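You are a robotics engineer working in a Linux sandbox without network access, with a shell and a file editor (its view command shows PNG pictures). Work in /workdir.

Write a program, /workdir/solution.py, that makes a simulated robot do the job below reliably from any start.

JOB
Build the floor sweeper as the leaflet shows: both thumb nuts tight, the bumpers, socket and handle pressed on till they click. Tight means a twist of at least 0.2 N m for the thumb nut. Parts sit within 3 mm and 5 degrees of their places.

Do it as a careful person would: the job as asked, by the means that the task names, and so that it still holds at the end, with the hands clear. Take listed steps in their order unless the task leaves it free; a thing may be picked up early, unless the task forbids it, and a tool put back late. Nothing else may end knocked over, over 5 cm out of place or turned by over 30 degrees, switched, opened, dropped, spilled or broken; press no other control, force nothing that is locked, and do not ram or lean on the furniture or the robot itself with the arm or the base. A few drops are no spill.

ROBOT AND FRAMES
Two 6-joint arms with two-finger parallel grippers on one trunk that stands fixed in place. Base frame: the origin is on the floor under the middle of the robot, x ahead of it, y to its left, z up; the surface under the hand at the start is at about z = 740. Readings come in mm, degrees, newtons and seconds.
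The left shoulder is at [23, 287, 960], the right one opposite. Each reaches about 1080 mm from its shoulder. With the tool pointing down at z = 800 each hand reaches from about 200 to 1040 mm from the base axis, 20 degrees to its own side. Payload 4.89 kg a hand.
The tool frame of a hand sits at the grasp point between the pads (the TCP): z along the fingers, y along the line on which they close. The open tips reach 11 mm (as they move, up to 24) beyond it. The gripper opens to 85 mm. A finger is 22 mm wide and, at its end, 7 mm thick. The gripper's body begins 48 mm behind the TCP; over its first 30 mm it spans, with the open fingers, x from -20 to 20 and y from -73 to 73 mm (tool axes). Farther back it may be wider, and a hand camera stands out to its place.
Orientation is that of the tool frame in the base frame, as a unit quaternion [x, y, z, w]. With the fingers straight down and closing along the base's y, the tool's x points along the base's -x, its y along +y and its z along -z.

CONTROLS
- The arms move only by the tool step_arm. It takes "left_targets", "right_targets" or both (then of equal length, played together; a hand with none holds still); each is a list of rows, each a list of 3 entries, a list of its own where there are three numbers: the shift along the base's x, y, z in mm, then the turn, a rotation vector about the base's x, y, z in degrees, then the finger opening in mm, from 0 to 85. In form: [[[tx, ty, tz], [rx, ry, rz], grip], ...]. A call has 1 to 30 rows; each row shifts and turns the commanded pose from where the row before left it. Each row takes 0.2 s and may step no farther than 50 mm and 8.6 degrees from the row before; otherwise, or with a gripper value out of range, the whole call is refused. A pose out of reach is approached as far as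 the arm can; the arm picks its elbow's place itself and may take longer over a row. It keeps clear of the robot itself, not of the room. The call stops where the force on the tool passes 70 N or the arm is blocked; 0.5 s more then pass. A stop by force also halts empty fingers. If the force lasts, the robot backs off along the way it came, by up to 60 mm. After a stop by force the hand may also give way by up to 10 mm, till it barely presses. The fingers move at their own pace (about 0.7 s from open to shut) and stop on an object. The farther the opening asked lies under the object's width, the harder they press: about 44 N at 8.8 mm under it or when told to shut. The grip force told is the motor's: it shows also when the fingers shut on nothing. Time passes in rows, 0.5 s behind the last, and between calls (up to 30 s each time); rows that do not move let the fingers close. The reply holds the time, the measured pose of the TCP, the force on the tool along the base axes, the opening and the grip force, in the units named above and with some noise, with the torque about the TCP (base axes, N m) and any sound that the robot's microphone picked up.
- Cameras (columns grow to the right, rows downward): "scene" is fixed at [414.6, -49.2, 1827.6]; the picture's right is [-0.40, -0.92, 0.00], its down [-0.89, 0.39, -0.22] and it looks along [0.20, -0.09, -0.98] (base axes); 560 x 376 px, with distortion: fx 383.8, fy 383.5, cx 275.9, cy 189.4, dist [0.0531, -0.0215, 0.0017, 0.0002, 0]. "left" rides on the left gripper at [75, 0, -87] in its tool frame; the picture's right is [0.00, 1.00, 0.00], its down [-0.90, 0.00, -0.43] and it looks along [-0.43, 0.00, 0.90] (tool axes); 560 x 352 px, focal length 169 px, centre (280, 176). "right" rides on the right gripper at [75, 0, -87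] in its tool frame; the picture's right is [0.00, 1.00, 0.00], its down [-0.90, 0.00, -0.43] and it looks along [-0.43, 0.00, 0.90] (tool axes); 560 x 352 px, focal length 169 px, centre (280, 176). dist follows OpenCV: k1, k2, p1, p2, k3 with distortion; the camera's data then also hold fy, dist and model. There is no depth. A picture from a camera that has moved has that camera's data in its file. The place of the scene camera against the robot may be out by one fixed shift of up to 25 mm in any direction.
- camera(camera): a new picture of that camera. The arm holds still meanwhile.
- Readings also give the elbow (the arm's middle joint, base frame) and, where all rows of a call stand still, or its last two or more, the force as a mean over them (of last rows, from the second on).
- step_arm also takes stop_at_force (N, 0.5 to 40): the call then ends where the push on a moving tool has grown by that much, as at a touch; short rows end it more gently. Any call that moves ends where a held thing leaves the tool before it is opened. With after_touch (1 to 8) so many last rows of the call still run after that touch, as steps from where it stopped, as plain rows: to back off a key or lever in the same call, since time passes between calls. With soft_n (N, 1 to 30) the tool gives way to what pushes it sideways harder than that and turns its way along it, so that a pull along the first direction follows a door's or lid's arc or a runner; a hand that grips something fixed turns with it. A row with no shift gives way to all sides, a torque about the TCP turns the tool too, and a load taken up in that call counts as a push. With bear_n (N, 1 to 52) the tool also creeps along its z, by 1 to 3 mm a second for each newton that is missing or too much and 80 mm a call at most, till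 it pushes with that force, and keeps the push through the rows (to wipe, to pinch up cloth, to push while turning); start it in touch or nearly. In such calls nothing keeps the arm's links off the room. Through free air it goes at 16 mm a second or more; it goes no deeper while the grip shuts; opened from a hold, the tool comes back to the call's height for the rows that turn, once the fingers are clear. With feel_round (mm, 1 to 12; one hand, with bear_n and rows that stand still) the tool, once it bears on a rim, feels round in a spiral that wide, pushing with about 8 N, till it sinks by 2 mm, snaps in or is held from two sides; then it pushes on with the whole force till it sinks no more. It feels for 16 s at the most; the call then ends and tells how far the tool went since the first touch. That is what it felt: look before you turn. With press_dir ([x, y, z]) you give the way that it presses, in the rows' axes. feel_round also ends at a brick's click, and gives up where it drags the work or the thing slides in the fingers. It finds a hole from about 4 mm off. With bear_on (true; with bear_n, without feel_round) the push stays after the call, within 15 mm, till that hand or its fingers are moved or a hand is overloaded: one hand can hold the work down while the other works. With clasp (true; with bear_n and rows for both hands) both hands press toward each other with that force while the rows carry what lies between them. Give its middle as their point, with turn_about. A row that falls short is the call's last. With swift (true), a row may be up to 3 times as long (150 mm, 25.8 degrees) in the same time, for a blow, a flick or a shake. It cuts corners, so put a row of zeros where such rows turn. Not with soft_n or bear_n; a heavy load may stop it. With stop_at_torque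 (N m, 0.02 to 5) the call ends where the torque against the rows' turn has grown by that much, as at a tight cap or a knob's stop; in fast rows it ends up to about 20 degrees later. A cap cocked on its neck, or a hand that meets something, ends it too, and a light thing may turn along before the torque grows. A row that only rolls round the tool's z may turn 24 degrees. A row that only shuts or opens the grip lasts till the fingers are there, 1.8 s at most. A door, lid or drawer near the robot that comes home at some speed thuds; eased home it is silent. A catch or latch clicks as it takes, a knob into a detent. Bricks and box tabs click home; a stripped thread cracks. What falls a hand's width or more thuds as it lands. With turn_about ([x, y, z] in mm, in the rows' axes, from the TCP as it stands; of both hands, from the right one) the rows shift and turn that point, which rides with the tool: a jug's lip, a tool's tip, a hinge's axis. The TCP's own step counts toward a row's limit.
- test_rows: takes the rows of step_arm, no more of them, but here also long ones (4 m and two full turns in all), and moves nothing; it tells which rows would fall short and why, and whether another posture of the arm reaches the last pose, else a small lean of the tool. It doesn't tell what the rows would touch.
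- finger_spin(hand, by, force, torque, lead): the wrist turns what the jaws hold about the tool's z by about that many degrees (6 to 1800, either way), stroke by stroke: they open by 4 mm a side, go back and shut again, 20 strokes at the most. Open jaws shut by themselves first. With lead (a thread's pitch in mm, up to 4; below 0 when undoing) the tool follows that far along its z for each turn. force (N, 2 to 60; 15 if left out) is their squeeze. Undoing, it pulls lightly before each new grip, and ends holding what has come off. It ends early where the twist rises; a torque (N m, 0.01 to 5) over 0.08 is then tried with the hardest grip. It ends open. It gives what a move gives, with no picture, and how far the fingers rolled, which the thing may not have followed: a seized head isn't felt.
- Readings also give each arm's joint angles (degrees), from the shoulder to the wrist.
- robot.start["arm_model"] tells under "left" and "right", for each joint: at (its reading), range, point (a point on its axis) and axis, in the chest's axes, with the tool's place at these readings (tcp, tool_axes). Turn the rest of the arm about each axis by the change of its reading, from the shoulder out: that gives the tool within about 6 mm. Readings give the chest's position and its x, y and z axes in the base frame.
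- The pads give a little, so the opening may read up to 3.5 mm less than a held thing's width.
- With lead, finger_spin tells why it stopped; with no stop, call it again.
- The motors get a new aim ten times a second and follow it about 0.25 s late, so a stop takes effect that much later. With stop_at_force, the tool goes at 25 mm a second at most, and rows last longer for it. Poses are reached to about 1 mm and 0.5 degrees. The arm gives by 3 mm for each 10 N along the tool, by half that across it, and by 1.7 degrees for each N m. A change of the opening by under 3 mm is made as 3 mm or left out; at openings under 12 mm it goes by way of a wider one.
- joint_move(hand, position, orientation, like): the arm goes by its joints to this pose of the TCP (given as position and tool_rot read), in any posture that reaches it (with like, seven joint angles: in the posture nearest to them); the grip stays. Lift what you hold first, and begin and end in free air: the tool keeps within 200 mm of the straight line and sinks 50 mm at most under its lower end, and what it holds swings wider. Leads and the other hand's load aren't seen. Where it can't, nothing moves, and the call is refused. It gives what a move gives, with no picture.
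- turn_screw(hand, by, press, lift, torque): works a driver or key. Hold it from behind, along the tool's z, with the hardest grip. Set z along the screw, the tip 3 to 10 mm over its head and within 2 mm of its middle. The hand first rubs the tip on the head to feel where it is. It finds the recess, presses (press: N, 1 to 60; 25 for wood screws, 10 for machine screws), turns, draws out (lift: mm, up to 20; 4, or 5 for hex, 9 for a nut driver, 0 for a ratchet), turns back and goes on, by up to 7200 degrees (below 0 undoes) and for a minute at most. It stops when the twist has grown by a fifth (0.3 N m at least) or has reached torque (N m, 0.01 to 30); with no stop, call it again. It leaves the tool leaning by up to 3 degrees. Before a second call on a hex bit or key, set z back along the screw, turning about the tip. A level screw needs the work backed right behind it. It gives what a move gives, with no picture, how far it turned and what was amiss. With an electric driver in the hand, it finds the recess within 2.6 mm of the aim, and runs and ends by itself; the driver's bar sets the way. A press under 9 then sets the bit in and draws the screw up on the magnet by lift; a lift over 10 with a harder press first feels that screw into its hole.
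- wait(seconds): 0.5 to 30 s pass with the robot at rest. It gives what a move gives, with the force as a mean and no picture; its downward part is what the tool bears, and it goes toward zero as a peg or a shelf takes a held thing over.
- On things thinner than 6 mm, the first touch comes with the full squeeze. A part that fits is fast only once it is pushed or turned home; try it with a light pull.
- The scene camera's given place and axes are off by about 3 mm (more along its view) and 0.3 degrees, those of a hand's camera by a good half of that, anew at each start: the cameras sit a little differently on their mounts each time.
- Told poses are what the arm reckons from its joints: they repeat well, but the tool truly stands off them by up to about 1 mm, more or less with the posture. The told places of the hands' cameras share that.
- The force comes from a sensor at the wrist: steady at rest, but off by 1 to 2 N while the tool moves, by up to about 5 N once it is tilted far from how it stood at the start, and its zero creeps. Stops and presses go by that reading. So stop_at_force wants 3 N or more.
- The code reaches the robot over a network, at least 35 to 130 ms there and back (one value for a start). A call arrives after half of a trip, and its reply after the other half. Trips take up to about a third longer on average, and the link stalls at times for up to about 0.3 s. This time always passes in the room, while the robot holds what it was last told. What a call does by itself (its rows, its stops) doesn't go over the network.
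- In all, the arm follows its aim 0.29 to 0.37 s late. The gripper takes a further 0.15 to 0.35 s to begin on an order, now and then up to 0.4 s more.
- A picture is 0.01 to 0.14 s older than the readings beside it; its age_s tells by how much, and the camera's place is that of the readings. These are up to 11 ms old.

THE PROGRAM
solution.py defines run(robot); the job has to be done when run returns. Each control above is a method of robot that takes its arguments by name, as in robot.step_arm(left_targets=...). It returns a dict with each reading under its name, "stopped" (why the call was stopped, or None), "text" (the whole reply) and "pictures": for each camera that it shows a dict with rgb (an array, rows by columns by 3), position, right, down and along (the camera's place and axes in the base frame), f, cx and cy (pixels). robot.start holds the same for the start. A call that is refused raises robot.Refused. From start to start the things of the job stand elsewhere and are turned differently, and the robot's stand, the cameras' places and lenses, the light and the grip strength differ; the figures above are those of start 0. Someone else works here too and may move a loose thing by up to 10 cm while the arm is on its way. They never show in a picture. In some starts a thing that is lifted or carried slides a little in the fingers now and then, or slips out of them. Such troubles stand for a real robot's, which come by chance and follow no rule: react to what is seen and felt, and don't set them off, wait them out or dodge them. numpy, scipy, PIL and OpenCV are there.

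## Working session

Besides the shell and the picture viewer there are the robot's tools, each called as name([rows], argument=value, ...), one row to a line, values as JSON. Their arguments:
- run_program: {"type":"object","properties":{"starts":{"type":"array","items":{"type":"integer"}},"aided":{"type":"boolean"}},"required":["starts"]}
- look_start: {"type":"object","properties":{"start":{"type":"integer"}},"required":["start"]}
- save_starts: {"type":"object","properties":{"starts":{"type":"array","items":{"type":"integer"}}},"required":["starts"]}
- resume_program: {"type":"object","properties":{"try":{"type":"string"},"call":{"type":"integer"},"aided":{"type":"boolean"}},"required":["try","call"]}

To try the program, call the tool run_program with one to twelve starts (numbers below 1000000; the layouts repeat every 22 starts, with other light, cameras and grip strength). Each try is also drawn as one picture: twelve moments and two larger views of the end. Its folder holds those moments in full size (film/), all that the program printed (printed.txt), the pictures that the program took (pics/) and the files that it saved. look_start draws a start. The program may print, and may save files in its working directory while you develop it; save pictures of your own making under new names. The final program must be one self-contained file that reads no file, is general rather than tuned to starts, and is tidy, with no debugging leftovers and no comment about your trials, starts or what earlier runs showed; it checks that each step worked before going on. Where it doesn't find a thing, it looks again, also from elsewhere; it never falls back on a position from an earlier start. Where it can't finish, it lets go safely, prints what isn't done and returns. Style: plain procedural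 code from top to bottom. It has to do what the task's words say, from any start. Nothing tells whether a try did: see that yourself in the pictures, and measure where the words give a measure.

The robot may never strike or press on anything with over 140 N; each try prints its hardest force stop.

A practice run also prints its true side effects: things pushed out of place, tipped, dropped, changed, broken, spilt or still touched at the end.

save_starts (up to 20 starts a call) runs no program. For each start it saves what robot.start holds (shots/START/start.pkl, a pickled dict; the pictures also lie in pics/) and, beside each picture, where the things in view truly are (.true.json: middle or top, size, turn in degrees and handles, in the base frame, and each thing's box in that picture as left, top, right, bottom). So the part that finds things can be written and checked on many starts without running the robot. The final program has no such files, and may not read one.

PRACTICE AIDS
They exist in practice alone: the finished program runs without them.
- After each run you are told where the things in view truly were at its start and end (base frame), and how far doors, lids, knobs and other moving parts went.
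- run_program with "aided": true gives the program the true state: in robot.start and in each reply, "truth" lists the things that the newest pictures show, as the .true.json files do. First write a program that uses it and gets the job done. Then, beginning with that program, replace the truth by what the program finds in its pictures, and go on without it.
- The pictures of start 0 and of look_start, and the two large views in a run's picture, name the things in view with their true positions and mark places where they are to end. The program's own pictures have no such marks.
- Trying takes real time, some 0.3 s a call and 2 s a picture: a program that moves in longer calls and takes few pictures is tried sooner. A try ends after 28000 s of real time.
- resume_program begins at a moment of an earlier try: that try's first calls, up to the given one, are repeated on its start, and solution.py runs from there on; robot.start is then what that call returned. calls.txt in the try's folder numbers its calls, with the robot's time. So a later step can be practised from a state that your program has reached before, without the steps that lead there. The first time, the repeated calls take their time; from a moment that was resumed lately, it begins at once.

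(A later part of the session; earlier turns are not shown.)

```bash
cd /workdir && ls && wc -l src/*.py && cat src/00_head.py src/10_solids.py src/15_parts.py
```

```text
build.py
dev.py
devhook.py
e1.py
e2.py
e3.py
e4.py
ed.py
geo0.py
lg
lib0.py
mont.py
mount0.pkl
p.out
pics
pv.py
runs
shapefit.py
shots
sm.py
solution.py
src
start0
t1.py
t2.py
t3.py
t4.py
t5.py
t6.py
t7.py
v
w22.pkl
zm.py
   80 src/00_head.py
   71 src/10_solids.py
  105 src/15_parts.py
  323 src/20_vision.py
  306 src/30_world.py
  296 src/40_arms.py
  217 src/50_looking.py
  130 src/60_planning.py
  103 src/70_handling.py
  165 src/80_building.py
 1796 total
"""Builds the floor sweeper in the order of its leaflet.

Lengths are in mm and angles in degrees. A pose is a 4 x 4 matrix in the base frame.
Every part has a solid model. The models are fitted to the pictures of the hand cameras,
on the bench and again in the fingers, and the same models keep the hands clear of things.
"""
import functools
import itertools

import cv2
import numpy as np
from scipy import ndimage
from scipy.spatial import ConvexHull
from scipy.spatial.transform import Rotation

HANDS = ("left", "right")
X, Y, Z = np.eye(3)
RANDOM = np.random.default_rng(1)


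# ---------------------------------------------------------------- poses

def unit(v):
    return v / (np.linalg.norm(v, axis=-1, keepdims=True) + 1e-12)


def turn(vector):
    return cv2.Rodrigues(np.radians(np.asarray(vector, float)))[0]


def turn_of(rotation):
    return Rotation.from_matrix(rotation).as_rotvec(degrees=True)


def turn_onto(a, b):
    """The smallest rotation that takes direction a to direction b."""
    axis = np.cross(a, b)
    if np.linalg.norm(axis) < 1e-6:
        axis = np.cross(a, X if abs(a[0]) < 0.9 else Y)
    return turn(unit(axis) * angle(a, b))


def angle(a, b):
    return float(np.degrees(np.arccos(np.clip(unit(a) @ unit(b), -1, 1))))


def pose(place=(0, 0, 0), rotation=None):
    result = np.eye(4)
    result[:3, 3] = place
    if rotation is not None:
        result[:3, :3] = rotation
    return result


def inverse(p):
    return pose(-p[:3, :3].T @ p[:3, 3], p[:3, :3].T)


def apply(p, points):
    return np.asarray(points, float) @ p[:3, :3].T + p[:3, 3]


def shifted(p, by):
    return pose(p[:3, 3] + by, p[:3, :3])


def apart(a, b):
    """Distance and angle between two poses."""
    cosine = (np.sum(a[:3, :3] * b[:3, :3]) - 1) / 2
    return float(np.linalg.norm(a[:3, 3] - b[:3, 3])), float(np.degrees(np.arccos(np.clip(cosine, -1, 1))))


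def heading(v):
    return float(np.degrees(np.arctan2(v[1], v[0])))


def levelled(p, height):
    return pose([*p[:2, 3], height], turn(Z * heading(p[:3, 0])))


# ---------------------------------------------------------------- solid models

BENCH, DARK, WHITE, GREY, YELLOW, BLUE, RED, GREEN, BRISTLE, STEEL, HIDDEN = range(11)
NOTHING = -1


def box(xs, ys, zs, paint):
    return np.array(list(itertools.product(xs, ys, zs)), float), paint


def lathe(profile, paint, at=(0, 0), sides=24):
    """A convex solid turned about z, from (radius, height) pairs."""
    around = (np.arange(sides) + 0.5) * 2 * np.pi / sides
    grow = 2 / (1 + np.cos(np.pi / sides))
    return np.array([[at[0] + grow * r * np.cos(a), at[1] + grow * r * np.sin(a), z]
                     for r, z in profile for a in around]), paint


def model(solids, spacing=2.0, least=1):
    """The face planes of convex solids, with sample points along their edges and on their skin."""
    planes, first, edges, facets = [], [], [], []
    for corners, paint in solids:
        hull = ConvexHull(corners)
        first.append(len(planes))
        planes.extend(np.unique(hull.equations.round(5), axis=0))
        facets.extend((corners[three], plane[:3], paint) for three, plane in zip(hull.simplices, hull.equations))
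        for i, j in np.argwhere(hull.neighbors > np.arange(len(hull.simplices))[:, None]):
            one, two = hull.equations[i, :3], hull.equations[hull.neighbors[i, j], :3]
            if one @ two < 0.9999:
                a, b = corners[np.delete(hull.simplices[i], j)]
                count = max(least, round(np.linalg.norm(b - a) / spacing))
                edges.extend([a + (b - a) * (k + 0.5) / count, unit(b - a), one, two] for k in range(count))
    edges, corners = np.array(edges).reshape(-1, 4, 3), np.vstack([c for c, _ in solids])
    middle = (corners.min(axis=0) + corners.max(axis=0)) / 2
    shape = {"solids": solids, "planes": np.array(planes), "first": np.array(first), "corners": corners,
             "paint": np.array([paint for _, paint in solids]), "middle": middle,
             "half": corners.max(axis=0) - middle, "radius": np.linalg.norm(corners - middle, axis=1).max(),
             "point": edges[:, 0], "tangent": edges[:, 1], "one": edges[:, 2], "two": edges[:, 3]}
    triangles, normals, colours = (np.array(column) for column in zip(*facets))
    area = np.linalg.norm(np.cross(triangles[:, 1] - triangles[:, 0], triangles[:, 2] - triangles[:, 0]), axis=1)
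    chosen = RANDOM.choice(len(area), 1500, p=area / area.sum())
    skin = np.einsum("nk,nkj->nj", RANDOM.dirichlet([1, 1, 1], len(chosen)), triangles[chosen])
    outside = np.flatnonzero(distance_to(shape, skin + 0.03 * normals[chosen]) > 0)[:400]
    shape.update(skin=skin[outside], skin_normal=normals[chosen[outside]], skin_paint=colours[chosen[outside]],
                 hull=np.vstack([edges[np.sum(edges[:, 2] * edges[:, 3], axis=1) < 0.9, 0], skin[outside]]))
    return shape


def cast(shape, eye, rays):
    """Depth, paint and surface normal where rays from one eye first meet a model."""
    normals, first = shape["planes"][:, :3].astype(np.float32), shape["first"]
    slope = normals @ rays.T.astype(np.float32)
    slope[np.abs(slope) < 1e-7] = 1e-7
    depth = -(normals @ eye + shape["planes"][:, 3]).astype(np.float32)[:, None] / slope
    enter, leave = np.where(slope < 0, depth, -np.inf), np.where(slope > 0, depth, np.inf)
    best, face, paint = np.full(len(rays), 1e6), np.zeros(len(rays), int), np.full(len(rays), NOTHING)
    for begin, end, colour in zip(first, np.append(first[1:], len(normals)), shape["paint"]):
        near = enter[begin:end].max(axis=0)
        hit = np.flatnonzero((near < leave[begin:end].min(axis=0)) & (near > 0) & (near < best))
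        best[hit], paint[hit] = near[hit], colour
        face[hit] = begin + enter[begin:end, hit].argmax(axis=0)
    return best, paint, np.where(paint[:, None] == NOTHING, 0, normals[face])


def distance_to(shape, points):
    """A lower bound of the distance from each point to a model, below zero inside it."""
    height = shape["planes"][:, :3].astype(np.float32) @ points.T.astype(np.float32)
    height += shape["planes"][:, 3:].astype(np.float32)
    return np.min([solid.max(axis=0) for solid in np.split(height, shape["first"][1:])], axis=0)


# ---------------------------------------------------------------- the parts

STUD_X, STUD_TOP, WALL_TOP = 85.6, 57.0, 26.6
PIN_X, PIN_Y, PIN_TOP, EAR_TOP = 116.0, -64.0, 21.0, 9.0
COVER_TOP, BOSS_TOP = 16.0, 35.0
HANDLE_LENGTH = 209.0


def chassis_solids():
    """The chassis: x along the roller, the ears toward -y, z from the bench."""
    solids, wall = [], (5, WALL_TOP)
    for s in (-1, 1):
        inner, outer = (s * 65.9, s * 74.1), (s * 93.7, s * 99)
        solids += [box((-99, 99), (s * 71, s * 75), wall, GREY),
                   box((-66, 66), (s * 27.3, s * 71), (5, 7), GREY),
                   box((-66, 66), (s * 27.3, s * 29.5), (5, 12.8), GREY),
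                   box((s * 74.1, s * 93.7), (-17, 17), wall, GREY),
                   box((s * 99, s * 124), (-74.8, -53.5), (5, EAR_TOP), GREY),
                   box(outer, (-71, 71), (5, 17), GREY),
                   box(outer, (-36.2, 36.2), wall, GREY),
                   box(inner, (-22.3, 22.3), (5, 16.5), GREY),
                   lathe([(2.9, WALL_TOP), (2.9, STUD_TOP - 1), (2.1, STUD_TOP)], STEEL, (s * STUD_X, 0), 10),
                   lathe([(2.5, EAR_TOP), (2.5, PIN_TOP)], STEEL, (s * PIN_X, PIN_Y), 10)]
        for t in (-1, 1):
            solids += [box(outer, (t * 43.8, t * 71), wall, GREY),
                       box(inner, (t * 43.8, t * 71), wall, GREY),
                       box(inner, (t * 27.8, t * 36.2), wall, GREY),
                       box(inner, (t * 27.8, t * 71), (5, 17), GREY),
                       box(inner, (t * 4.1, t * 22.3), wall, GREY)]
    return solids


def pan_solids():
    solids = [box((-61.5, 61.5), (-16, 16), (0, 2), BLUE), box((-15.7, 15.7), (-3, 3), (2, 32), BLUE)]
    levels = ((61.5, 16.0, 0), (63.7, 18.2, 20))
    for s in (-1, 1):
        solids.append((np.array([[t * x, s * (y - inset), z] for x, y, z in levels
                                 for t in (-1, 1) for inset in (0, 2.2)]), BLUE))
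        solids.append((np.array([[s * (x - inset), t * y, z] for x, y, z in levels
                                 for t in (-1, 1) for inset in (0, 2.2)]), BLUE))
    return solids


def rack_solids():
    """The board that holds the combs and the handle: x from the first comb toward the second."""
    solids = [box((-84, 201), (-90, 90), (0, 8), BENCH), lathe([(10.5, 8), (10.5, 30)], BENCH, (166, -66), 12)]
    forks = [(-60, y) for y in (-70, 70)] + [(x, y) for x in (107, 167) for y in (-17, 6, 44, 67)]
    solids += [box((x + s * 2, x + s * 5), (y - 10, y + 10), (8, 18), BENCH)
               for x in (0, 47) for y in (-47, 47) for s in (-1, 1)]
    return solids + [box((x - 7, x + 7), (y - 2.5, y + 2.5), (8, 33), BENCH) for x, y in forks]


SHAPES = {
    "chassis": model(chassis_solids(), 3.0),
    "roller": model([lathe([(18.2, -62), (18.2, 62)], BRISTLE), lathe([(2.7, -73.4), (2.7, 73.4)], STEEL, sides=10)]),
    "wheel": model([lathe([(17, -6.2), (19, -4.3), (19, 4.3), (17, 6.2)], DARK),
                    lathe([(13.4, -6.3), (13.4, 6.3)], WHITE), lathe([(6.5, -8.4), (6.5, 8.4)], WHITE, sides=12),
                    lathe([(2.75, -14.7), (2.75, 14.7)], STEEL, sides=10)]),
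    "comb": model([box((-71.5, 71.5), (-1.55, 1.55), (-3, 13), YELLOW), box((-62, 62), (-1.55, 1.55), (-13, -3), HIDDEN)]
                  + [box((s * 62, s * 71.5), (-1.55, 1.55), (-13, -3), YELLOW) for s in (-1, 1)], 3.0, 5),
    "pan": model(pan_solids()),
    "cover": model([box((-98.6, 98.6), (-74.6, 74.6), (0, COVER_TOP), RED),
                    lathe([(15.7, 1), (15.7, BOSS_TOP)], RED), lathe([(9.6, 1), (9.6, BOSS_TOP + 0.1)], STEEL)]
                   + [lathe([(4, 1), (4, COVER_TOP + 0.1)], STEEL, (s * STUD_X, 0), 12) for s in (-1, 1)], 2.5),
    "nut": model([lathe([(13.4, -3.5), (13.4, 7.5)], DARK), lathe([(8, -7.5), (8, 0)], DARK),
                  lathe([(2.9, -7.6), (2.9, 7.6)], STEEL, sides=12)]),
    "bumper": model([lathe([(13.6, -7), (13.6, 7)], WHITE), lathe([(3.1, -7.1), (3.1, 7.1)], STEEL, sides=12)]),
    "socket": model([lathe([(12.1, -5), (12.1, 23)], GREEN), lathe([(6.9, -23), (7.9, -21.5), (7.9, 0)], GREEN),
                     lathe([(8, 0), (8, 23.1)], STEEL)]),
    "handle": model([lathe([(9.8, 131), (10.8, 133), (10.8, 204), (7.8, HANDLE_LENGTH)], DARK),
                     lathe([(7, 0), (8, 1.5), (8, 140)], STEEL)]),
    "rack": model(rack_solids(), 4.0),
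    "leaflet": model([(np.array([[x + back, y, z] for x, z in ((0, 0), (127, 285)) for back in (0, 3)
                                 for y in (-210, 210)]), WHITE),
                      (np.array([[x, y, z] for x, z in ((3, 0), (190, 0), (115, 250)) for y in (-150, 150)]), HIDDEN),
                      box((3, 190), (-210, 210), (0, 1), HIDDEN)], 8.0),
    "strip": model([box((-125, 125), (-23.5, 23.5), (0, 8), BENCH), lathe([(11, 8), (11, 20)], BENCH, sides=12)]
                   + [lathe([(2.2, 8), (2.2, 17)], BENCH, (x, 0), 8) for x in (-104, -52, 52, 104)], 3.0),
}
ROUND = ("roller", "wheel", "nut", "bumper", "socket", "handle")
COUNTS = {"chassis": 1, "cover": 1, "pan": 2, "comb": 2, "handle": 1, "roller": 1, "socket": 1,
          "wheel": 4, "nut": 2, "bumper": 2}


def tip_of(gap):
    """How far the finger tips reach beyond the TCP: the fingers swing on links."""
    return float(np.sqrt(57.5 ** 2 - (gap / 2 - 5.5) ** 2) - 33.2)


@functools.cache
def fingers_model(gap):
    """The pads, links and palm in the tool frame."""
    half, tip = gap / 2, tip_of(gap)
    solids = [box((-20, 20), (-36, 36), (-70, -52), HIDDEN), box((-34, 34), (-36, 36), (-90, -66), HIDDEN)]
    sections = ((11, [(half, tip), (half + 7.5, tip), (half, tip - 38), (half + 7.5, tip - 38)]),
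                (8, [(half + 5, tip - 6), (half + 11, tip - 8), (half + 14, tip - 40), (half + 5, tip - 40)]),
                (19.5, [(half + 1, tip - 46), (half + 6, tip - 41), (half + 13, tip - 43), (half + 15, tip - 49),
                        (21, -66), (6, -66)]),
                (14, [(half + 8, tip - 43), (half + 29, tip - 47), (half + 33, tip - 55), (half / 2 + 50, -68),
                      (21, -68)]))
    for s, (wide, corners) in itertools.product((-1, 1), sections):
        solids.append((np.array([[x, s * y, z] for x in (-wide, wide) for y, z in corners]), HIDDEN))
    return model(solids)
```

```bash
cd /workdir && cat src/20_vision.py src/30_world.py
```

```text
# ---------------------------------------------------------------- pictures

WOOD = np.array([1.19, 1.0, 0.725])
MOUNT = {}
CAST = {}


def wood_colour(rgb):
    top = cv2.GaussianBlur(rgb[:rgb.shape[0] // 2 + 15], (0, 0), 1.5)
    hue, saturation, value = cv2.split(cv2.cvtColor(top, cv2.COLOR_RGB2HSV))
    wood = (hue > 11) & (hue < 27) & (saturation > 65) & (saturation < 160) & (value > 60)
    return np.median(top[wood], axis=0) if wood.sum() > 500 else WOOD * 120


def soft(value, width):
    return np.clip(0.5 + value / (2 * width), 0, 1)


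def paints(image):
    """How much each pixel of a picture, balanced against the wood, looks like each paint."""
    red, green, blue = cv2.split(cv2.GaussianBlur(image, (0, 0), 0.6))
    total = red + green + blue
    light = total / WOOD.sum()
    a, b = (red - green) / (total + 0.15), ((red + green) / 2 - blue) / (total + 0.15)
    warm = 0.55 * a + 0.83 * b
    out = np.zeros(image.shape[:2] + (STEEL,), np.float32)
    out[..., RED] = soft(a - 0.8 * b - 0.035, 0.02) * soft(a - 0.07, 0.02) * soft(light - 0.1, 0.03)
    out[..., GREEN] = soft(-a - 0.01, 0.02) * soft(b - 0.045, 0.02) * soft(light - 0.12, 0.04)
    out[..., BLUE] = soft(-warm - 0.125, 0.03) * soft(light - 0.1, 0.03)
    out[..., YELLOW] = soft(b - 0.235, 0.035) * (1 - out[..., RED]) * (1 - out[..., GREEN])
    plain = np.clip(1 - out.sum(axis=2), 0, 1)
    brown = soft(warm - 0.075, 0.025) * soft(light - 0.11, 0.04)
    out[..., BENCH] = plain * brown
    out[..., DARK] = plain * (1 - brown) * soft(0.75 - light, 0.15)
    out[..., WHITE] = plain * (1 - brown) * soft(light - 0.75, 0.15)
    out[..., GREY] = plain * (1 - brown) * soft(light - 0.25, 0.1)
    out[..., BRISTLE] = soft(0.42 - cv2.morphologyEx(light, cv2.MORPH_OPEN, np.ones((5, 5))), 0.12)
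    return out


def make_view(picture, hand, tool, gap):
    rgb = picture["rgb"]
    wood = wood_colour(rgb)
    tint = CAST.setdefault(hand, wood / wood[1] / WOOD)
    image = (rgb / (tint * wood[1])).astype(np.float32)
    axes = np.array([picture["right"], picture["down"], picture["along"]], float).T
    return {"hand": hand, "tool": tool, "gap": gap, "image": image, "paint": paints(image),
            "told": pose(picture["position"], Rotation.from_matrix(axes).as_matrix()),
            "f": picture["f"], "centre": np.array([picture["cx"], picture["cy"]]) - 0.5}


def eye_of(view):
    return view["told"] @ MOUNT[view["hand"]]


def to_pixels(view, points):
    """Pixels of points that are given in the camera's frame."""
    return points[..., :2] / np.maximum(points[..., 2:], 1.0) * view["f"] + view["centre"]


def project(view, points):
    return to_pixels(view, apply(inverse(eye_of(view)), points))


def to_rays(view, pixels):
    """Rays of unit depth in the camera's frame."""
    flat = (pixels - view["centre"]) / view["f"]
    return np.concatenate([flat, np.ones(flat.shape[:-1] + (1,))], axis=-1)


def sample(image, pixels, border=cv2.BORDER_REPLICATE):
    pixels = pixels.astype(np.float32)
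    return cv2.remap(image, pixels[..., 0], pixels[..., 1], cv2.INTER_LINEAR, borderMode=border)


def outline_mask(view, bodies, margin=0):
    """The pixels that these (model, pose) bodies cover."""
    mask = np.zeros(view["image"].shape[:2], np.uint8)
    for shape, place in bodies:
        local = inverse(eye_of(view)) @ place
        for corners, _ in shape["solids"]:
            points = apply(local, corners)
            if points[:, 2].min() > 1:
                pixels = np.round(np.clip(to_pixels(view, points), -3000, 3000) * 8).astype(np.int32)
                cv2.fillConvexPoly(mask, cv2.convexHull(pixels), 1, shift=3)
    return cv2.dilate(mask, np.ones((2 * margin + 1,) * 2, np.uint8)) > 0


def open_pixels(view):
    """1 where the hand's own fingers leave the view free."""
    if "open" not in view:
        free = ~outline_mask(view, [(fingers_model(round(view["gap"])), view["tool"])], 2)
        free[:2], free[-2:], free[:, :2], free[:, -2:] = False, False, False, False
        view["open"] = free.astype(np.float32)
    return view["open"]


# ---------------------------------------------------------------- fitting models to pictures

def visible_edges(view, shape, place, others):
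    """The edge samples of a model that show in a view, the paints on their two sides, and which stand alone."""
    local = inverse(eye_of(view)) @ place
    back = inverse(local)
    sight = back[:3, 3] - shape["point"]
    one, two = np.sum(sight * shape["one"], axis=1), np.sum(sight * shape["two"], axis=1)
    crease = (one > 0) & (two > 0) & (np.sum(shape["one"] * shape["two"], axis=1) < 0.5)
    points = apply(local, shape["point"])
    pixels = to_pixels(view, points)
    free = sample(open_pixels(view), pixels[None], cv2.BORDER_CONSTANT)[0] > 0.99
    along = to_pixels(view, points + shape["tangent"] @ local[:3, :3].T) - pixels
    broad = np.linalg.norm(along, axis=1) * points[:, 2] / view["f"] > 0.35
    index = np.flatnonzero(((one * two < 0) | crease) & free & broad & (points[:, 2] > 20))
    if not len(index):
        return index, None, None
    normal = unit(along[index, ::-1] * [1, -1])
    rays = to_rays(view, pixels[index, None] + normal[:, None] * np.array([-2.2, -0.3, 0.3, 2.2])[:, None])
    rays = rays.reshape(-1, 3)
    depth, paint, facing = cast(shape, back[:3, 3], rays @ back[:3, :3].T)
    own = np.ones(len(rays), bool)
    for other, where in others:
        seen_from = inverse(where) @ eye_of(view)
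        ways = rays @ seen_from[:3, :3].T
        miss = np.linalg.norm(np.cross(unit(ways), other["middle"] - seen_from[:3, 3]), axis=1)
        near = np.flatnonzero(miss < other["radius"])
        if len(near):
            far, colour, _ = cast(other, seen_from[:3, 3], ways[near])
            nearer = far < depth[near]
            near = near[nearer]
            depth[near], paint[near], facing[near], own[near] = far[nearer], colour[nearer], 0, False
    depth, paint, own = depth.reshape(-1, 4), paint.reshape(-1, 4), own.reshape(-1, 4)
    bend = np.linalg.norm(np.diff(facing.reshape(-1, 4, 3), axis=1), axis=2)
    border = np.diff(paint, axis=1) != 0
    lone = np.all((border | (bend > 1.05)) == [False, True, False], axis=1)
    tinted = np.all(border == [False, True, False], axis=1) & np.isin(paint, (YELLOW, BLUE, RED, GREEN)).any(axis=1)
    in_front = depth[:, 1:3].min(axis=1) > 0.96 * points[index, 2] - 1
    keep = (lone | tinted) & in_front & own[:, 1:3].any(axis=1) & (paint != HIDDEN).all(axis=1)
    return index[keep], paint[keep, 1:3], lone[keep]


def find_edges(view, shape, place, others, reach):
    """Searches across each expected edge for the real one; gives model points, normals, pixels and weights."""
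    index, sides, lone = visible_edges(view, shape, place, others)
    if not len(index):
        return np.zeros((0, 3)), np.zeros((0, 2)), np.zeros((0, 2)), np.zeros(0)
    points = shape["point"][index]
    pixels = project(view, apply(place, points))
    along = unit(project(view, apply(place, points + shape["tangent"][index])) - pixels)
    normal = along[:, ::-1] * [1, -1]
    offsets = np.arange(-2 * np.ceil(reach) - 4, 2 * np.ceil(reach) + 5) / 2
    line = pixels[:, None] + normal[:, None] * offsets[:, None]
    colour = sum(sample(view["image"], line + along[:, None] * k) for k in (-1, 0, 1)) / 3
    inward = np.where(np.isin(sides[:, 0], shape["paint"]), -2.0, 2.0)[:, None]
    shading = unit(sample(view["image"], (pixels + normal * inward)[:, None])) * ~lone[:, None, None]
    colour = colour - shading * np.sum(colour * shading, axis=2, keepdims=True)
    slope = np.linalg.norm(ndimage.gaussian_filter1d(colour, 1.2, axis=1, order=1), axis=2) * 2
    looks = np.dstack([sample(view["paint"][..., k:k + 3], line) for k in range(0, STEEL, 3)])
    rows = np.arange(len(index))
    agree = np.ones((len(index), len(offsets) - 8))
    for side, part in ((0, slice(0, -8)), (1, slice(8, None))):
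        here, there = sides[:, side], sides[:, 1 - side]
        alike = looks[rows, part, np.clip(here, 0, BRISTLE)]
        unlike = 1 - 0.6 * looks[rows, part, np.clip(there, 0, BRISTLE)] * (there != STEEL)[:, None]
        agree *= np.where((here == NOTHING)[:, None], unlike, np.where((here == STEEL)[:, None], 0.6, 0.1 + 0.9 * alike))
    middle = slope[:, 4:-4]
    peak = (middle >= slope[:, 3:-5]) & (middle > slope[:, 5:-3])
    score = peak * agree * middle ** 2 / (middle ** 2 + 0.06 ** 2)
    best = np.argmax(score * np.sqrt(middle) * np.exp(-0.5 * (offsets[4:-4] / reach) ** 2), axis=1)
    low, top, high = (slope[rows, best + k] for k in (3, 4, 5))
    fine = np.clip(0.25 * (high - low) / np.maximum(2 * top - low - high, 1e-6), -0.25, 0.25)
    return points, normal, pixels + normal * (offsets[best + 4] + fine)[:, None], score[rows, best]


def edge_rows(view, place, edges, pivot):
    """Edge errors in pixels, and how they change with the body's pose and with the camera's mount."""
    points, normal, found, _ = edges
    eye = eye_of(view)
    world = apply(place, points)
    local = apply(inverse(eye), world)
    error = np.sum((found - to_pixels(view, local)) * normal, axis=1)
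    pull = np.column_stack([normal, -np.sum(normal * local[:, :2], axis=1) / local[:, 2]]) * view["f"] / local[:, 2:]
    in_world = pull @ eye[:3, :3].T
    by_body = np.hstack([in_world, np.radians(np.cross(world - pivot[:3, 3], in_world))])
    by_mount = -np.hstack([pull, np.radians(np.cross(local, pull))])
    return error, by_body, by_mount


def nudged(place, step):
    return pose(place[:3, 3] + step[:3], turn(step[3:]) @ place[:3, :3])


def offset_of(place, origin):
    return np.concatenate([place[:3, 3] - origin[:3, 3], turn_of(place[:3, :3] @ origin[:3, :3].T)])


def fit_edges(views, shape, guess, leeway, others=(), reaches=(5, 3, 2, 1.5), pivot=None):
    """Refines a pose. Leeway is how far the guess may be off along and about the axes of the pivot.

    Gives the pose and the share of the expected edges that were found in place, upright and level ones counting alike.
    """
    origin = pose(apply(guess, shape["middle"])) if pivot is None else pivot
    axes = np.kron(np.eye(2), origin[:3, :3])
    stiffness = axes @ np.diag(1 / np.asarray(leeway, float) ** 2) @ axes.T
    pivot, place, share = origin, guess, 0.0
    for reach in reaches:
        edges = [find_edges(view, shape, place, others, reach) for view in views]
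        trust = np.concatenate([found[3] for found in edges] + [[]])
        if len(trust) < 8:
            return place, 0.0
        for _ in range(4):
            rows = [edge_rows(view, place, found, pivot) for view, found in zip(views, edges)]
            error, slope = np.concatenate([r[0] for r in rows]), np.vstack([r[1] for r in rows])
            weight = trust / (1 + (error / (0.4 * reach)) ** 2) ** 1.5
            pivot = nudged(pivot, np.linalg.solve(slope.T @ (slope * weight[:, None]) + stiffness,
                                                  slope.T @ (weight * error) - stiffness @ offset_of(pivot, origin)))
            place = pivot @ inverse(origin) @ guess
        facing = np.vstack([found[1] for found in edges]) ** 2
        in_place = np.minimum(1, 4 * trust) * np.exp(-0.5 * (error / 0.8) ** 2)
        share = float(np.mean(in_place @ facing / np.maximum(facing.sum(axis=0), 6)))
    return place, share


def fit_mounts(views, shape, guess, leeway, others=(), reaches=(5, 3, 2, 1.5, 1.5)):
    """Fits a body and, with it, how the hand cameras really sit on their mounts."""
    stiffness = np.diag(1 / np.concatenate([leeway, [2, 2, 4, 0.15, 0.15, 0.15] * 2]) ** 2)
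    place = guess
    for reach in reaches:
        edges = [find_edges(view, shape, place, others, reach) for view in views]
        for _ in range(4):
            state = np.concatenate([offset_of(place, guess)] + [offset_of(MOUNT[hand], np.eye(4)) for hand in HANDS])
            matrix, vector = stiffness.copy(), -stiffness @ state
            for view, found in zip(views, edges):
                error, by_body, by_mount = edge_rows(view, place, found, place)
                slope = np.hstack([by_body] + [by_mount * (hand == view["hand"]) for hand in HANDS])
                weight = 0.2 * found[3] / (1 + (error / (0.5 * reach)) ** 2) ** 1.5
                matrix += slope.T @ (slope * weight[:, None])
                vector += slope.T @ (weight * error)
            step = np.linalg.solve(matrix, vector).reshape(3, 6)
            place = nudged(place, step[0])
            for hand, change in zip(HANDS, step[1:]):
                MOUNT[hand] = MOUNT[hand] @ pose(change[:3], turn(change[3:]))
    return place


def paint_table(view, others):
    """For each pixel and paint: 1 where it shows, -1 where it doesn't, little where a known thing explains it."""
    table = np.zeros(view["image"].shape[:2] + (HIDDEN + 1,), np.float32)
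    table[..., :STEEL] = 2 * view["paint"] - 1
    for shape, place in others:
        own = set(shape["paint"]) - {BENCH, STEEL, HIDDEN}
        if HIDDEN in shape["paint"] and YELLOW not in own:
            table[outline_mask(view, [(shape, place)], 1)] = 0
        elif own:
            own |= {DARK, WHITE, BRISTLE} if GREY in own else {DARK, BRISTLE} if own & {DARK, BRISTLE} else {BRISTLE}
            covered = outline_mask(view, [(shape, place)], 1)
            table[covered] = np.minimum(table[covered], [0.15 if paint in own else 1 for paint in range(HIDDEN + 1)])
    return table * open_pixels(view)[..., None]


def paint_score(views, tables, shape, places, count):
    """For each pose, how much of the model's visible skin lies on pixels of its own paint."""
    score, seen = np.zeros(len(places)), np.full(len(places), 1e-6)
    for view, table in zip(views, tables):
        local = (inverse(eye_of(view)) @ places).astype(np.float32)
        points = local[:, :3, :3] @ shape["skin"][:count].T.astype(np.float32) + local[:, :3, 3:]
        normals = local[:, :3, :3] @ shape["skin_normal"][:count].T.astype(np.float32)
        facing = np.maximum(0, -np.sum(points * normals, axis=1) / np.linalg.norm(points, axis=1))
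        scale = view["f"] / np.maximum(points[:, 2], 1)
        column = np.clip(points[:, 0] * scale + view["centre"][0] + 0.5, 0, table.shape[1] - 1).astype(int)
        row = np.clip(points[:, 1] * scale + view["centre"][1] + 0.5, 0, table.shape[0] - 1).astype(int)
        value = table[row, column, shape["skin_paint"][:count]]
        score += np.sum(facing * value, axis=1)
        seen += np.sum(facing * (value != 0), axis=1)
    return score, score / seen


def stands_out(views, tables, shape, place):
    """How far the model's paints end where its outline ends."""
    spill, own = [], sorted(set(shape["paint"]) - {STEEL, HIDDEN})
    for view, table in zip(views, tables):
        inside = outline_mask(view, [(shape, place)], 2)
        ring = (cv2.dilate(inside.astype(np.uint8), np.ones((5, 5), np.uint8)) > 0) & ~inside
        spill.extend(table[ring][:, own].max(axis=1) > 0.3)
    return max(0.1, 1 - 2 * np.mean(spill)) if spill else 0.0
< truncated lines 284-336 >
...axis may lean.
SIGNS = {"chassis": ((GREY,), 65, {15: [UPRIGHT]}),
         "cover": ((RED,), 50, {16: [UPRIGHT]}),
         "pan": ((BLUE,), 26, {16: [UPRIGHT, ON_SIDE, (140, 170)]}),
         "socket": ((GREEN,), 10, {18: [(70, 110), UPRIGHT, (180, 180)]}),
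         "roller": ((BRISTLE,), 26, {22: [(85, 95)]}),
         "comb": ((YELLOW,), 14, {24: [UPRIGHT], 4: [ON_SIDE]}),
         "handle": ((DARK,), 10, {180: [UPRIGHT], 12: [ON_SIDE]}),
         "wheel": ((DARK, WHITE), 11, {20: [(20, 55), (80, 90)]}),
         "nut": ((DARK,), 8, {16: [UPRIGHT, (15, 100), (160, 180)]}),
         "bumper": ((WHITE,), 8, {16: [UPRIGHT, (15, 90)]})}


def things(kind, state=None):
    return [thing for thing in THINGS if thing["kind"] == kind and state in (None, thing["state"])]


def add_thing(kind, place, state="loose"):
    THINGS.append({"kind": kind, "shape": SHAPES[kind], "pose": place, "state": state, "tries": 0})
    return THINGS[-1]


def forget(thing):
    THINGS[:] = [other for other in THINGS if other is not thing]


def middle_of(thing):
    return apply(thing["pose"], thing["shape"]["middle"])


def bodies(*but):
    return [(thing["shape"], thing["pose"]) for thing in THINGS if not any(thing is other for other in but)]


def leeway_of(kind):
    return FLAT if kind == "chassis" else LONG if SHAPES[kind]["radius"] > 40 else FREE


def map_points(height):
    rows, columns = np.mgrid[:MAP_SIZE[0], :MAP_SIZE[1]]
    return np.dstack([MAP_CORNER[0] + rows * CELL, MAP_CORNER[1] + columns * CELL,
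                      np.full(rows.shape, ROOM["bench"] + height)])


def map_cells(points):
    cells = np.round((np.asarray(points)[..., :2] - MAP_CORNER) / CELL)
    return np.clip(cells, 0, np.subtract(MAP_SIZE, 1)).astype(np.int32)


def disc(radius):
    return cv2.getStructuringElement(cv2.MORPH_ELLIPSE, (2 * round(radius / CELL) + 1,) * 2)


def mosaic(views, layers, height):
    """One layer of each view, laid on a level plane; steep and near views count most."""
    points, total, weights = map_points(height), 0.0, 1e-9
    for view, layer in zip(views, layers):
        pixels, sight = project(view, points), eye_of(view)[:3, 3] - points
        far = np.linalg.norm(sight, axis=2)
        weight = sample(open_pixels(view), pixels, cv2.BORDER_CONSTANT) * (300 / far) ** 2
        weight *= np.maximum(sight[..., 2] / far - 0.5, 0) ** 3
        total, weights = total + weight * sample(layer.astype(np.float32), pixels), weights + weight
    return (total / weights).astype(np.float32)


def footprints(shapes, margin):
    mask = np.zeros(MAP_SIZE, np.uint8)
    for shape, place in shapes:
        cv2.fillConvexPoly(mask, cv2.convexHull(map_cells(apply(place, shape["corners"]))[:, ::-1].copy()), 1)
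    return cv2.dilate(mask, disc(margin)) > 0


def best_views(views, point, count):
    """The numbers of the views that show a point best."""
    rated = []
    for number, view in enumerate(views):
        sight = eye_of(view)[:3, 3] - point
        if sample(open_pixels(view), project(view, point)[None, None], cv2.BORDER_CONSTANT)[0, 0] > 0.99:
            rated.append((sight @ sight / max(sight[2], 1), number))
    return [number for _, number in sorted(rated)[:count]]


def resting_guesses(kind, spot, lean):
    """Poses in which a part may lie with its middle near a spot and its axis leaning within a range."""
    shape, count = SHAPES[kind], 3000 if kind == "chassis" else 1200
    turns = np.column_stack([RANDOM.uniform(*lean, count), RANDOM.uniform(0, 360, count)])
    rotations = Rotation.from_euler("xz", turns, degrees=True)
    places = np.tile(np.eye(4), (count, 1, 1))
    places[:, :3, :3] = rotations.as_matrix()
    marked = shape["skin"][shape["skin_paint"] != STEEL]
    scatter = RANDOM.normal(size=(count, 3)) * (3 + 0.05 * shape["radius"])
    places[:, :3, 3] = spot - rotations.apply((marked.min(axis=0) + marked.max(axis=0)) / 2) + scatter
    raised = 0 if kind == "chassis" else RANDOM.uniform(0, support_height(spot) + 10, count)
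    places[:, 2, 3] = ROOM["bench"] - (places[:, 2, :3] @ shape["corners"].T).min(axis=1) + raised
    return places


def search_spot(views, tables, kind, spot, leans, others, tries):
    """The best pose of a part near a spot, and its merit. The first range of leans is the usual one."""
    best = (None, -1.0)
    for lean in leans:
        guesses = resting_guesses(kind, spot, lean)
        place, merit = search_pose(views, tables, SHAPES[kind], guesses, leeway_of(kind), others, tries=tries)
        merit *= stands_out(views, tables, SHAPES[kind], place) * (1 if lean is leans[0] else 0.95)
        if merit > best[1]:
            best = (place, merit)
    return best


def support_height(spot):
    """How high the chassis or the cover stands under a spot."""
    height = 0.0
    for thing in things("chassis") + things("cover"):
        if np.all(np.abs(apply(inverse(thing["pose"]), spot)[:2]) < (105, 80)):
            top = WALL_TOP if thing["kind"] == "chassis" else COVER_TOP
            height = max(height, thing["pose"][2, 3] + top - ROOM["bench"])
    return height


def likely_spots(views, tables, kind, height, area):
    """Where blobs of about a part's paint and size lie, the clearest first."""
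    colours, size, _ = SIGNS[kind]
    plan = area * mosaic(views, [soft(table[..., list(colours)].max(axis=2) - 0.4, 0.2) for table in tables], height)
    blobs = cv2.GaussianBlur(plan, (0, 0), size / CELL) - cv2.GaussianBlur(plan, (0, 0), 2 * size / CELL)
    peaks = np.argwhere((blobs == cv2.dilate(blobs, disc(size))) & (blobs > 0.008) & area)
    return [np.append(MAP_CORNER + cell * CELL, ROOM["bench"] + height)
            for cell in sorted(peaks, key=lambda cell: -blobs[tuple(cell)])]


def clashes(kind, place, *but):
    """Whether a part in this pose would lie within a known thing."""
    shape = SHAPES[kind]
    return any(np.mean(distance_to(there, apply(inverse(where) @ place, shape["skin"])) < 0) > 0.25
               or np.mean(distance_to(shape, apply(inverse(place) @ where, there["skin"])) < 0) > 0.25
               for there, where in bodies(*things("rack"), *things("strip"), *but))


def find_parts(views, kinds, area):
    """Adds missing parts of these kinds that show within an area of the map; tells whether it found any."""
    others = bodies()
    tables = [paint_table(view, others) for view in views]
    found = []
    for kind in kinds:
        missing = COUNTS[kind] - len(things(kind))
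        for height, leans in SIGNS[kind][2].items():
            for spot in likely_spots(views, tables, kind, height, area)[:missing + 3 + len(kinds)]:
                chosen = best_views(views, spot, 3)
                if chosen:
                    place, merit = search_spot([views[k] for k in chosen], [tables[k] for k in chosen], kind, spot,
                                               leans, others, 4 // len(leans))
                    found.append((merit * area[tuple(map_cells(place[:3, 3]))], kind, place))
                    log("  cand", kind, spot, place[:3, 3], place[:3, 2], merit, found[-1][0])
    for merit, kind, place in sorted(found, key=lambda entry: -entry[0] * (1.6 if entry[1] == "wheel" else 1)):
        best = max(entry[0] for entry in found if entry[1] == kind)
        if merit > max(FAR_FIT, best / 2) and len(things(kind)) < COUNTS[kind] and not clashes(kind, place):
            add_thing(kind, place)
            log("found", kind, place[:3, 3], place[:3, 2], merit)
    return len(THINGS) > len(others)


def find_all_parts(views, area, groups=GROUPS):
    for group in groups:
        for _ in range(3):
            missing = [kind for kind in group if len(things(kind)) < COUNTS[kind]]
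            if not missing or not find_parts(views, missing, area):
                break


def shows_bench(views, height):
    """The map cells at a height through which some view sees the bare bench."""
    points, seen = map_points(height), False
    for view in views:
        if "bench" not in view:
            wood = ((view["paint"][..., BENCH] > 0.8) & (open_pixels(view) > 0)).astype(np.uint8)
            _, labels, stats, _ = cv2.connectedComponentsWithStats(cv2.erode(wood, np.ones((3, 3), np.uint8)))
            view["bench"] = ((stats[labels, cv2.CC_STAT_AREA] > 400) & (labels > 0)).astype(np.float32)
        seen = seen | (sample(view["bench"], project(view, points), cv2.BORDER_CONSTANT) > 0.9)
    return seen


def heights_seen(views):
    """How high things may stand on the bench: as high as no view sees the bench through them."""
    standing, height = ndimage.distance_transform_edt(ROOM["top"]) * CELL > 30, np.zeros(MAP_SIZE, np.float32)
    for level in np.arange(12, TALLEST, 12):
        standing &= ndimage.binary_dilation(~shows_bench(views, level), iterations=3)
        height[standing] = level + 12
    return np.maximum(ndimage.minimum_filter(height, 3), height * (height > 80))


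def match_plan(layers, pattern, size, yaws, area):
    """The pose on the bench at which a pattern, a function of x and y, matches some maps best."""
    best, cells = (-np.inf, None), round(size / CELL)
    for yaw in yaws:
        local = np.dstack(np.mgrid[-cells:cells + 1, -cells:cells + 1]) * CELL @ turn(Z * yaw)[:2, :2]
        score = area * sum(cv2.filter2D(layer.astype(np.float32), -1, kernel, borderType=cv2.BORDER_CONSTANT)
                           for layer, kernel in zip(layers, pattern(local[..., 0], local[..., 1])))
        cell = np.unravel_index(np.argmax(score), score.shape)
        if score[cell] > best[0]:
            best = (score[cell], pose([*(MAP_CORNER + np.multiply(cell, CELL)), ROOM["bench"]], turn(Z * yaw)))
    log("pattern", best[0], best[1][:3, 3])
    return best[1]


def board_pattern(kind, x, y):
    """A board is redder than the bench round it, and its pegs and forks are dark."""
    (low_x, low_y, _), (high_x, high_y, _) = SHAPES[kind]["solids"][0][0][[0, -1]]
    beyond = np.max([low_x - x, x - high_x, low_y - y, y - high_y], axis=0)
    inside, around = beyond < 0, (beyond >= 0) & (beyond < 10)
    points = np.column_stack([x.ravel(), y.ravel(), np.full(x.size, 14)])
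    pegs = np.zeros(x.shape)
    pegs[inside] = np.abs(distance_to(SHAPES[kind], points[inside.ravel()]) + 2) < 3
    return [inside / inside.sum() - around / around.sum(), 1.5 * pegs / pegs.sum()]


def leaflet_pattern(x, y):
    inside = (x > 0) & (x < 40) & (np.abs(y) < 210)
    around = (x > -20) & (x < 40) & (np.abs(y) < 270) & ~inside
    return [around / around.sum() - inside / inside.sum()]


def add_fixture(kind, views, guess, play, reaches):
    leeway = (play, play, 0.1, 0.02, 0.02, play / 3)
    return add_thing(kind, fit_edges(views, SHAPES[kind], guess, leeway, bodies(), reaches)[0], "fixed")


def map_bench(views):
    """Finds the wooden top, the leaflet on it and the work place before that leaflet."""
    wood = shows_bench(views, 0).astype(np.uint8)
    _, labels, stats, _ = cv2.connectedComponentsWithStats(cv2.morphologyEx(wood, cv2.MORPH_OPEN, disc(10)))
    cells = np.argwhere(labels == 1 + np.argmax(stats[1:, cv2.CC_STAT_AREA]))
    top = np.zeros(MAP_SIZE, np.uint8)
    cv2.fillConvexPoly(top, cv2.boxPoints(cv2.minAreaRect(cells[:, ::-1].copy())).astype(np.int32), 1)
    ROOM["top"] = top > 0
    x, y, _ = np.moveaxis(map_points(0), 2, 0)
    guess = match_plan([wood], leaflet_pattern, 280, range(-40, 41, 2), ROOM["top"] & (np.abs(y) < STATION / 2))
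    leaflet = add_fixture("leaflet", views, guess, 5, (5, 3, 2))
    ROOM["station"] = (np.abs(y - leaflet["pose"][1, 3]) < STATION) & (x > NEAREST) & ~footprints(bodies(), 0)
    ROOM["station"] &= ROOM["top"].any(axis=1, keepdims=True) & (x < x[ROOM["top"]].max() - 15)


def find_boards(views):
    """Adds the two boards, whose forks and pegs the fingers have to miss."""
    images = [cv2.GaussianBlur(view["image"], (0, 0), 0.6) for view in views]
    redness = mosaic(views, [(i[..., 0] + i[..., 2] - 2 * i[..., 1]) / (i.sum(axis=2) + 0.1) for i in images], 8)
    light = np.log(mosaic(views, [i.sum(axis=2) for i in images], 14) + 0.1)
    wood = (mosaic(views, [view["paint"][..., BENCH] for view in views], 8) > 0.7) & ROOM["station"]
    wood &= ndimage.distance_transform_edt(ROOM["top"]) * CELL > 25
    roomy = ndimage.distance_transform_edt(ROOM["station"]) * CELL
    redness = np.clip((redness - np.median(redness[wood])) / 0.02, -1, 1)
    spots = np.clip((cv2.GaussianBlur(light, (0, 0), 4) - light) / 0.15, -1, 1)
    for kind, size, turns in (("rack", 230, 360), ("strip", 140, 180)):
        bare = wood & ~footprints(bodies(), 4)
        guess = match_plan([redness * bare, spots * bare], functools.partial(board_pattern, kind), size,
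                           range(0, turns, 2), roomy > 0.6 * SHAPES[kind]["half"][1])
        add_fixture(kind, [views[k] for k in best_views(views, guess[:3, 3], 4)], guess, 2, (2, 1.5))


def find_racked_parts(views):
    """Adds the combs and the handle if they show in their holders."""
    rack = things("rack")[0]["pose"]
    for kind, at in (("comb", (0, 0, 21)), ("comb", (47, 0, 21)), ("handle", (166, -66, 8))):
        guess = rack @ pose(at, turn(Z * 90))
        tables = [paint_table(view, bodies()) for view in views]
        place, share = fit_edges(views, SHAPES[kind], guess, (1, 1, 0.3, 0.3, 0.3, 0.5), bodies(), (3, 2))
        shown = paint_score(views, tables, SHAPES[kind], place[None], 400)[1][0]
        if shown > -0.5 and not clashes(kind, place):
            add_thing(kind, place)
            log("found", kind, place[:3, 3], share, shown)


def map_clutter(views):
    """Maps what has no model, on the bench and beyond it, and takes the tall things out of the work place."""
    top, height = ROOM["top"], heights_seen(views)
    height[footprints(bodies(), 25)] = 0
    _, labels, stats, _ = cv2.connectedComponentsWithStats((height > 70).astype(np.uint8))
    foreign = (labels > 0) & (stats[labels, cv2.CC_STAT_WIDTH:cv2.CC_STAT_AREA].max(axis=2) * CELL > 60)
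    ROOM["station"] &= cv2.dilate(foreign.astype(np.uint8), disc(10)) == 0
    rows = np.flatnonzero(top.any(axis=1))
    beside = np.clip((ndimage.distance_transform_edt(~top) * CELL - 170) * 2.5, 0, TALLEST)
    beside[:(rows[0] + rows[-1]) // 2] = np.minimum(beside[:(rows[0] + rows[-1]) // 2], 40)
    ROOM["height"] = np.maximum(height, beside)
    ROOM["height"][:round((NEAREST + 60 - MAP_CORNER[0]) / CELL)] = 0
    ROOM["height"][rows[-1] + 1:] = 3 * TALLEST


def spread_clutter():
    """Turns the heights of all that has no model into a distance field."""
    step = round(VOXEL / CELL)
    parts = [(thing["shape"], thing["pose"]) for thing in THINGS if thing["state"] != "fixed"]
    ROOM["height"][footprints(parts, 18) & ROOM["station"]] = 0
    free = np.arange(0, 2 * TALLEST, VOXEL) >= ndimage.maximum_filter(ROOM["height"], step)[::step, ::step, None]
    ROOM["clutter"] = ndimage.distance_transform_edt(free).astype(np.float32) * VOXEL - VOXEL / 2
```

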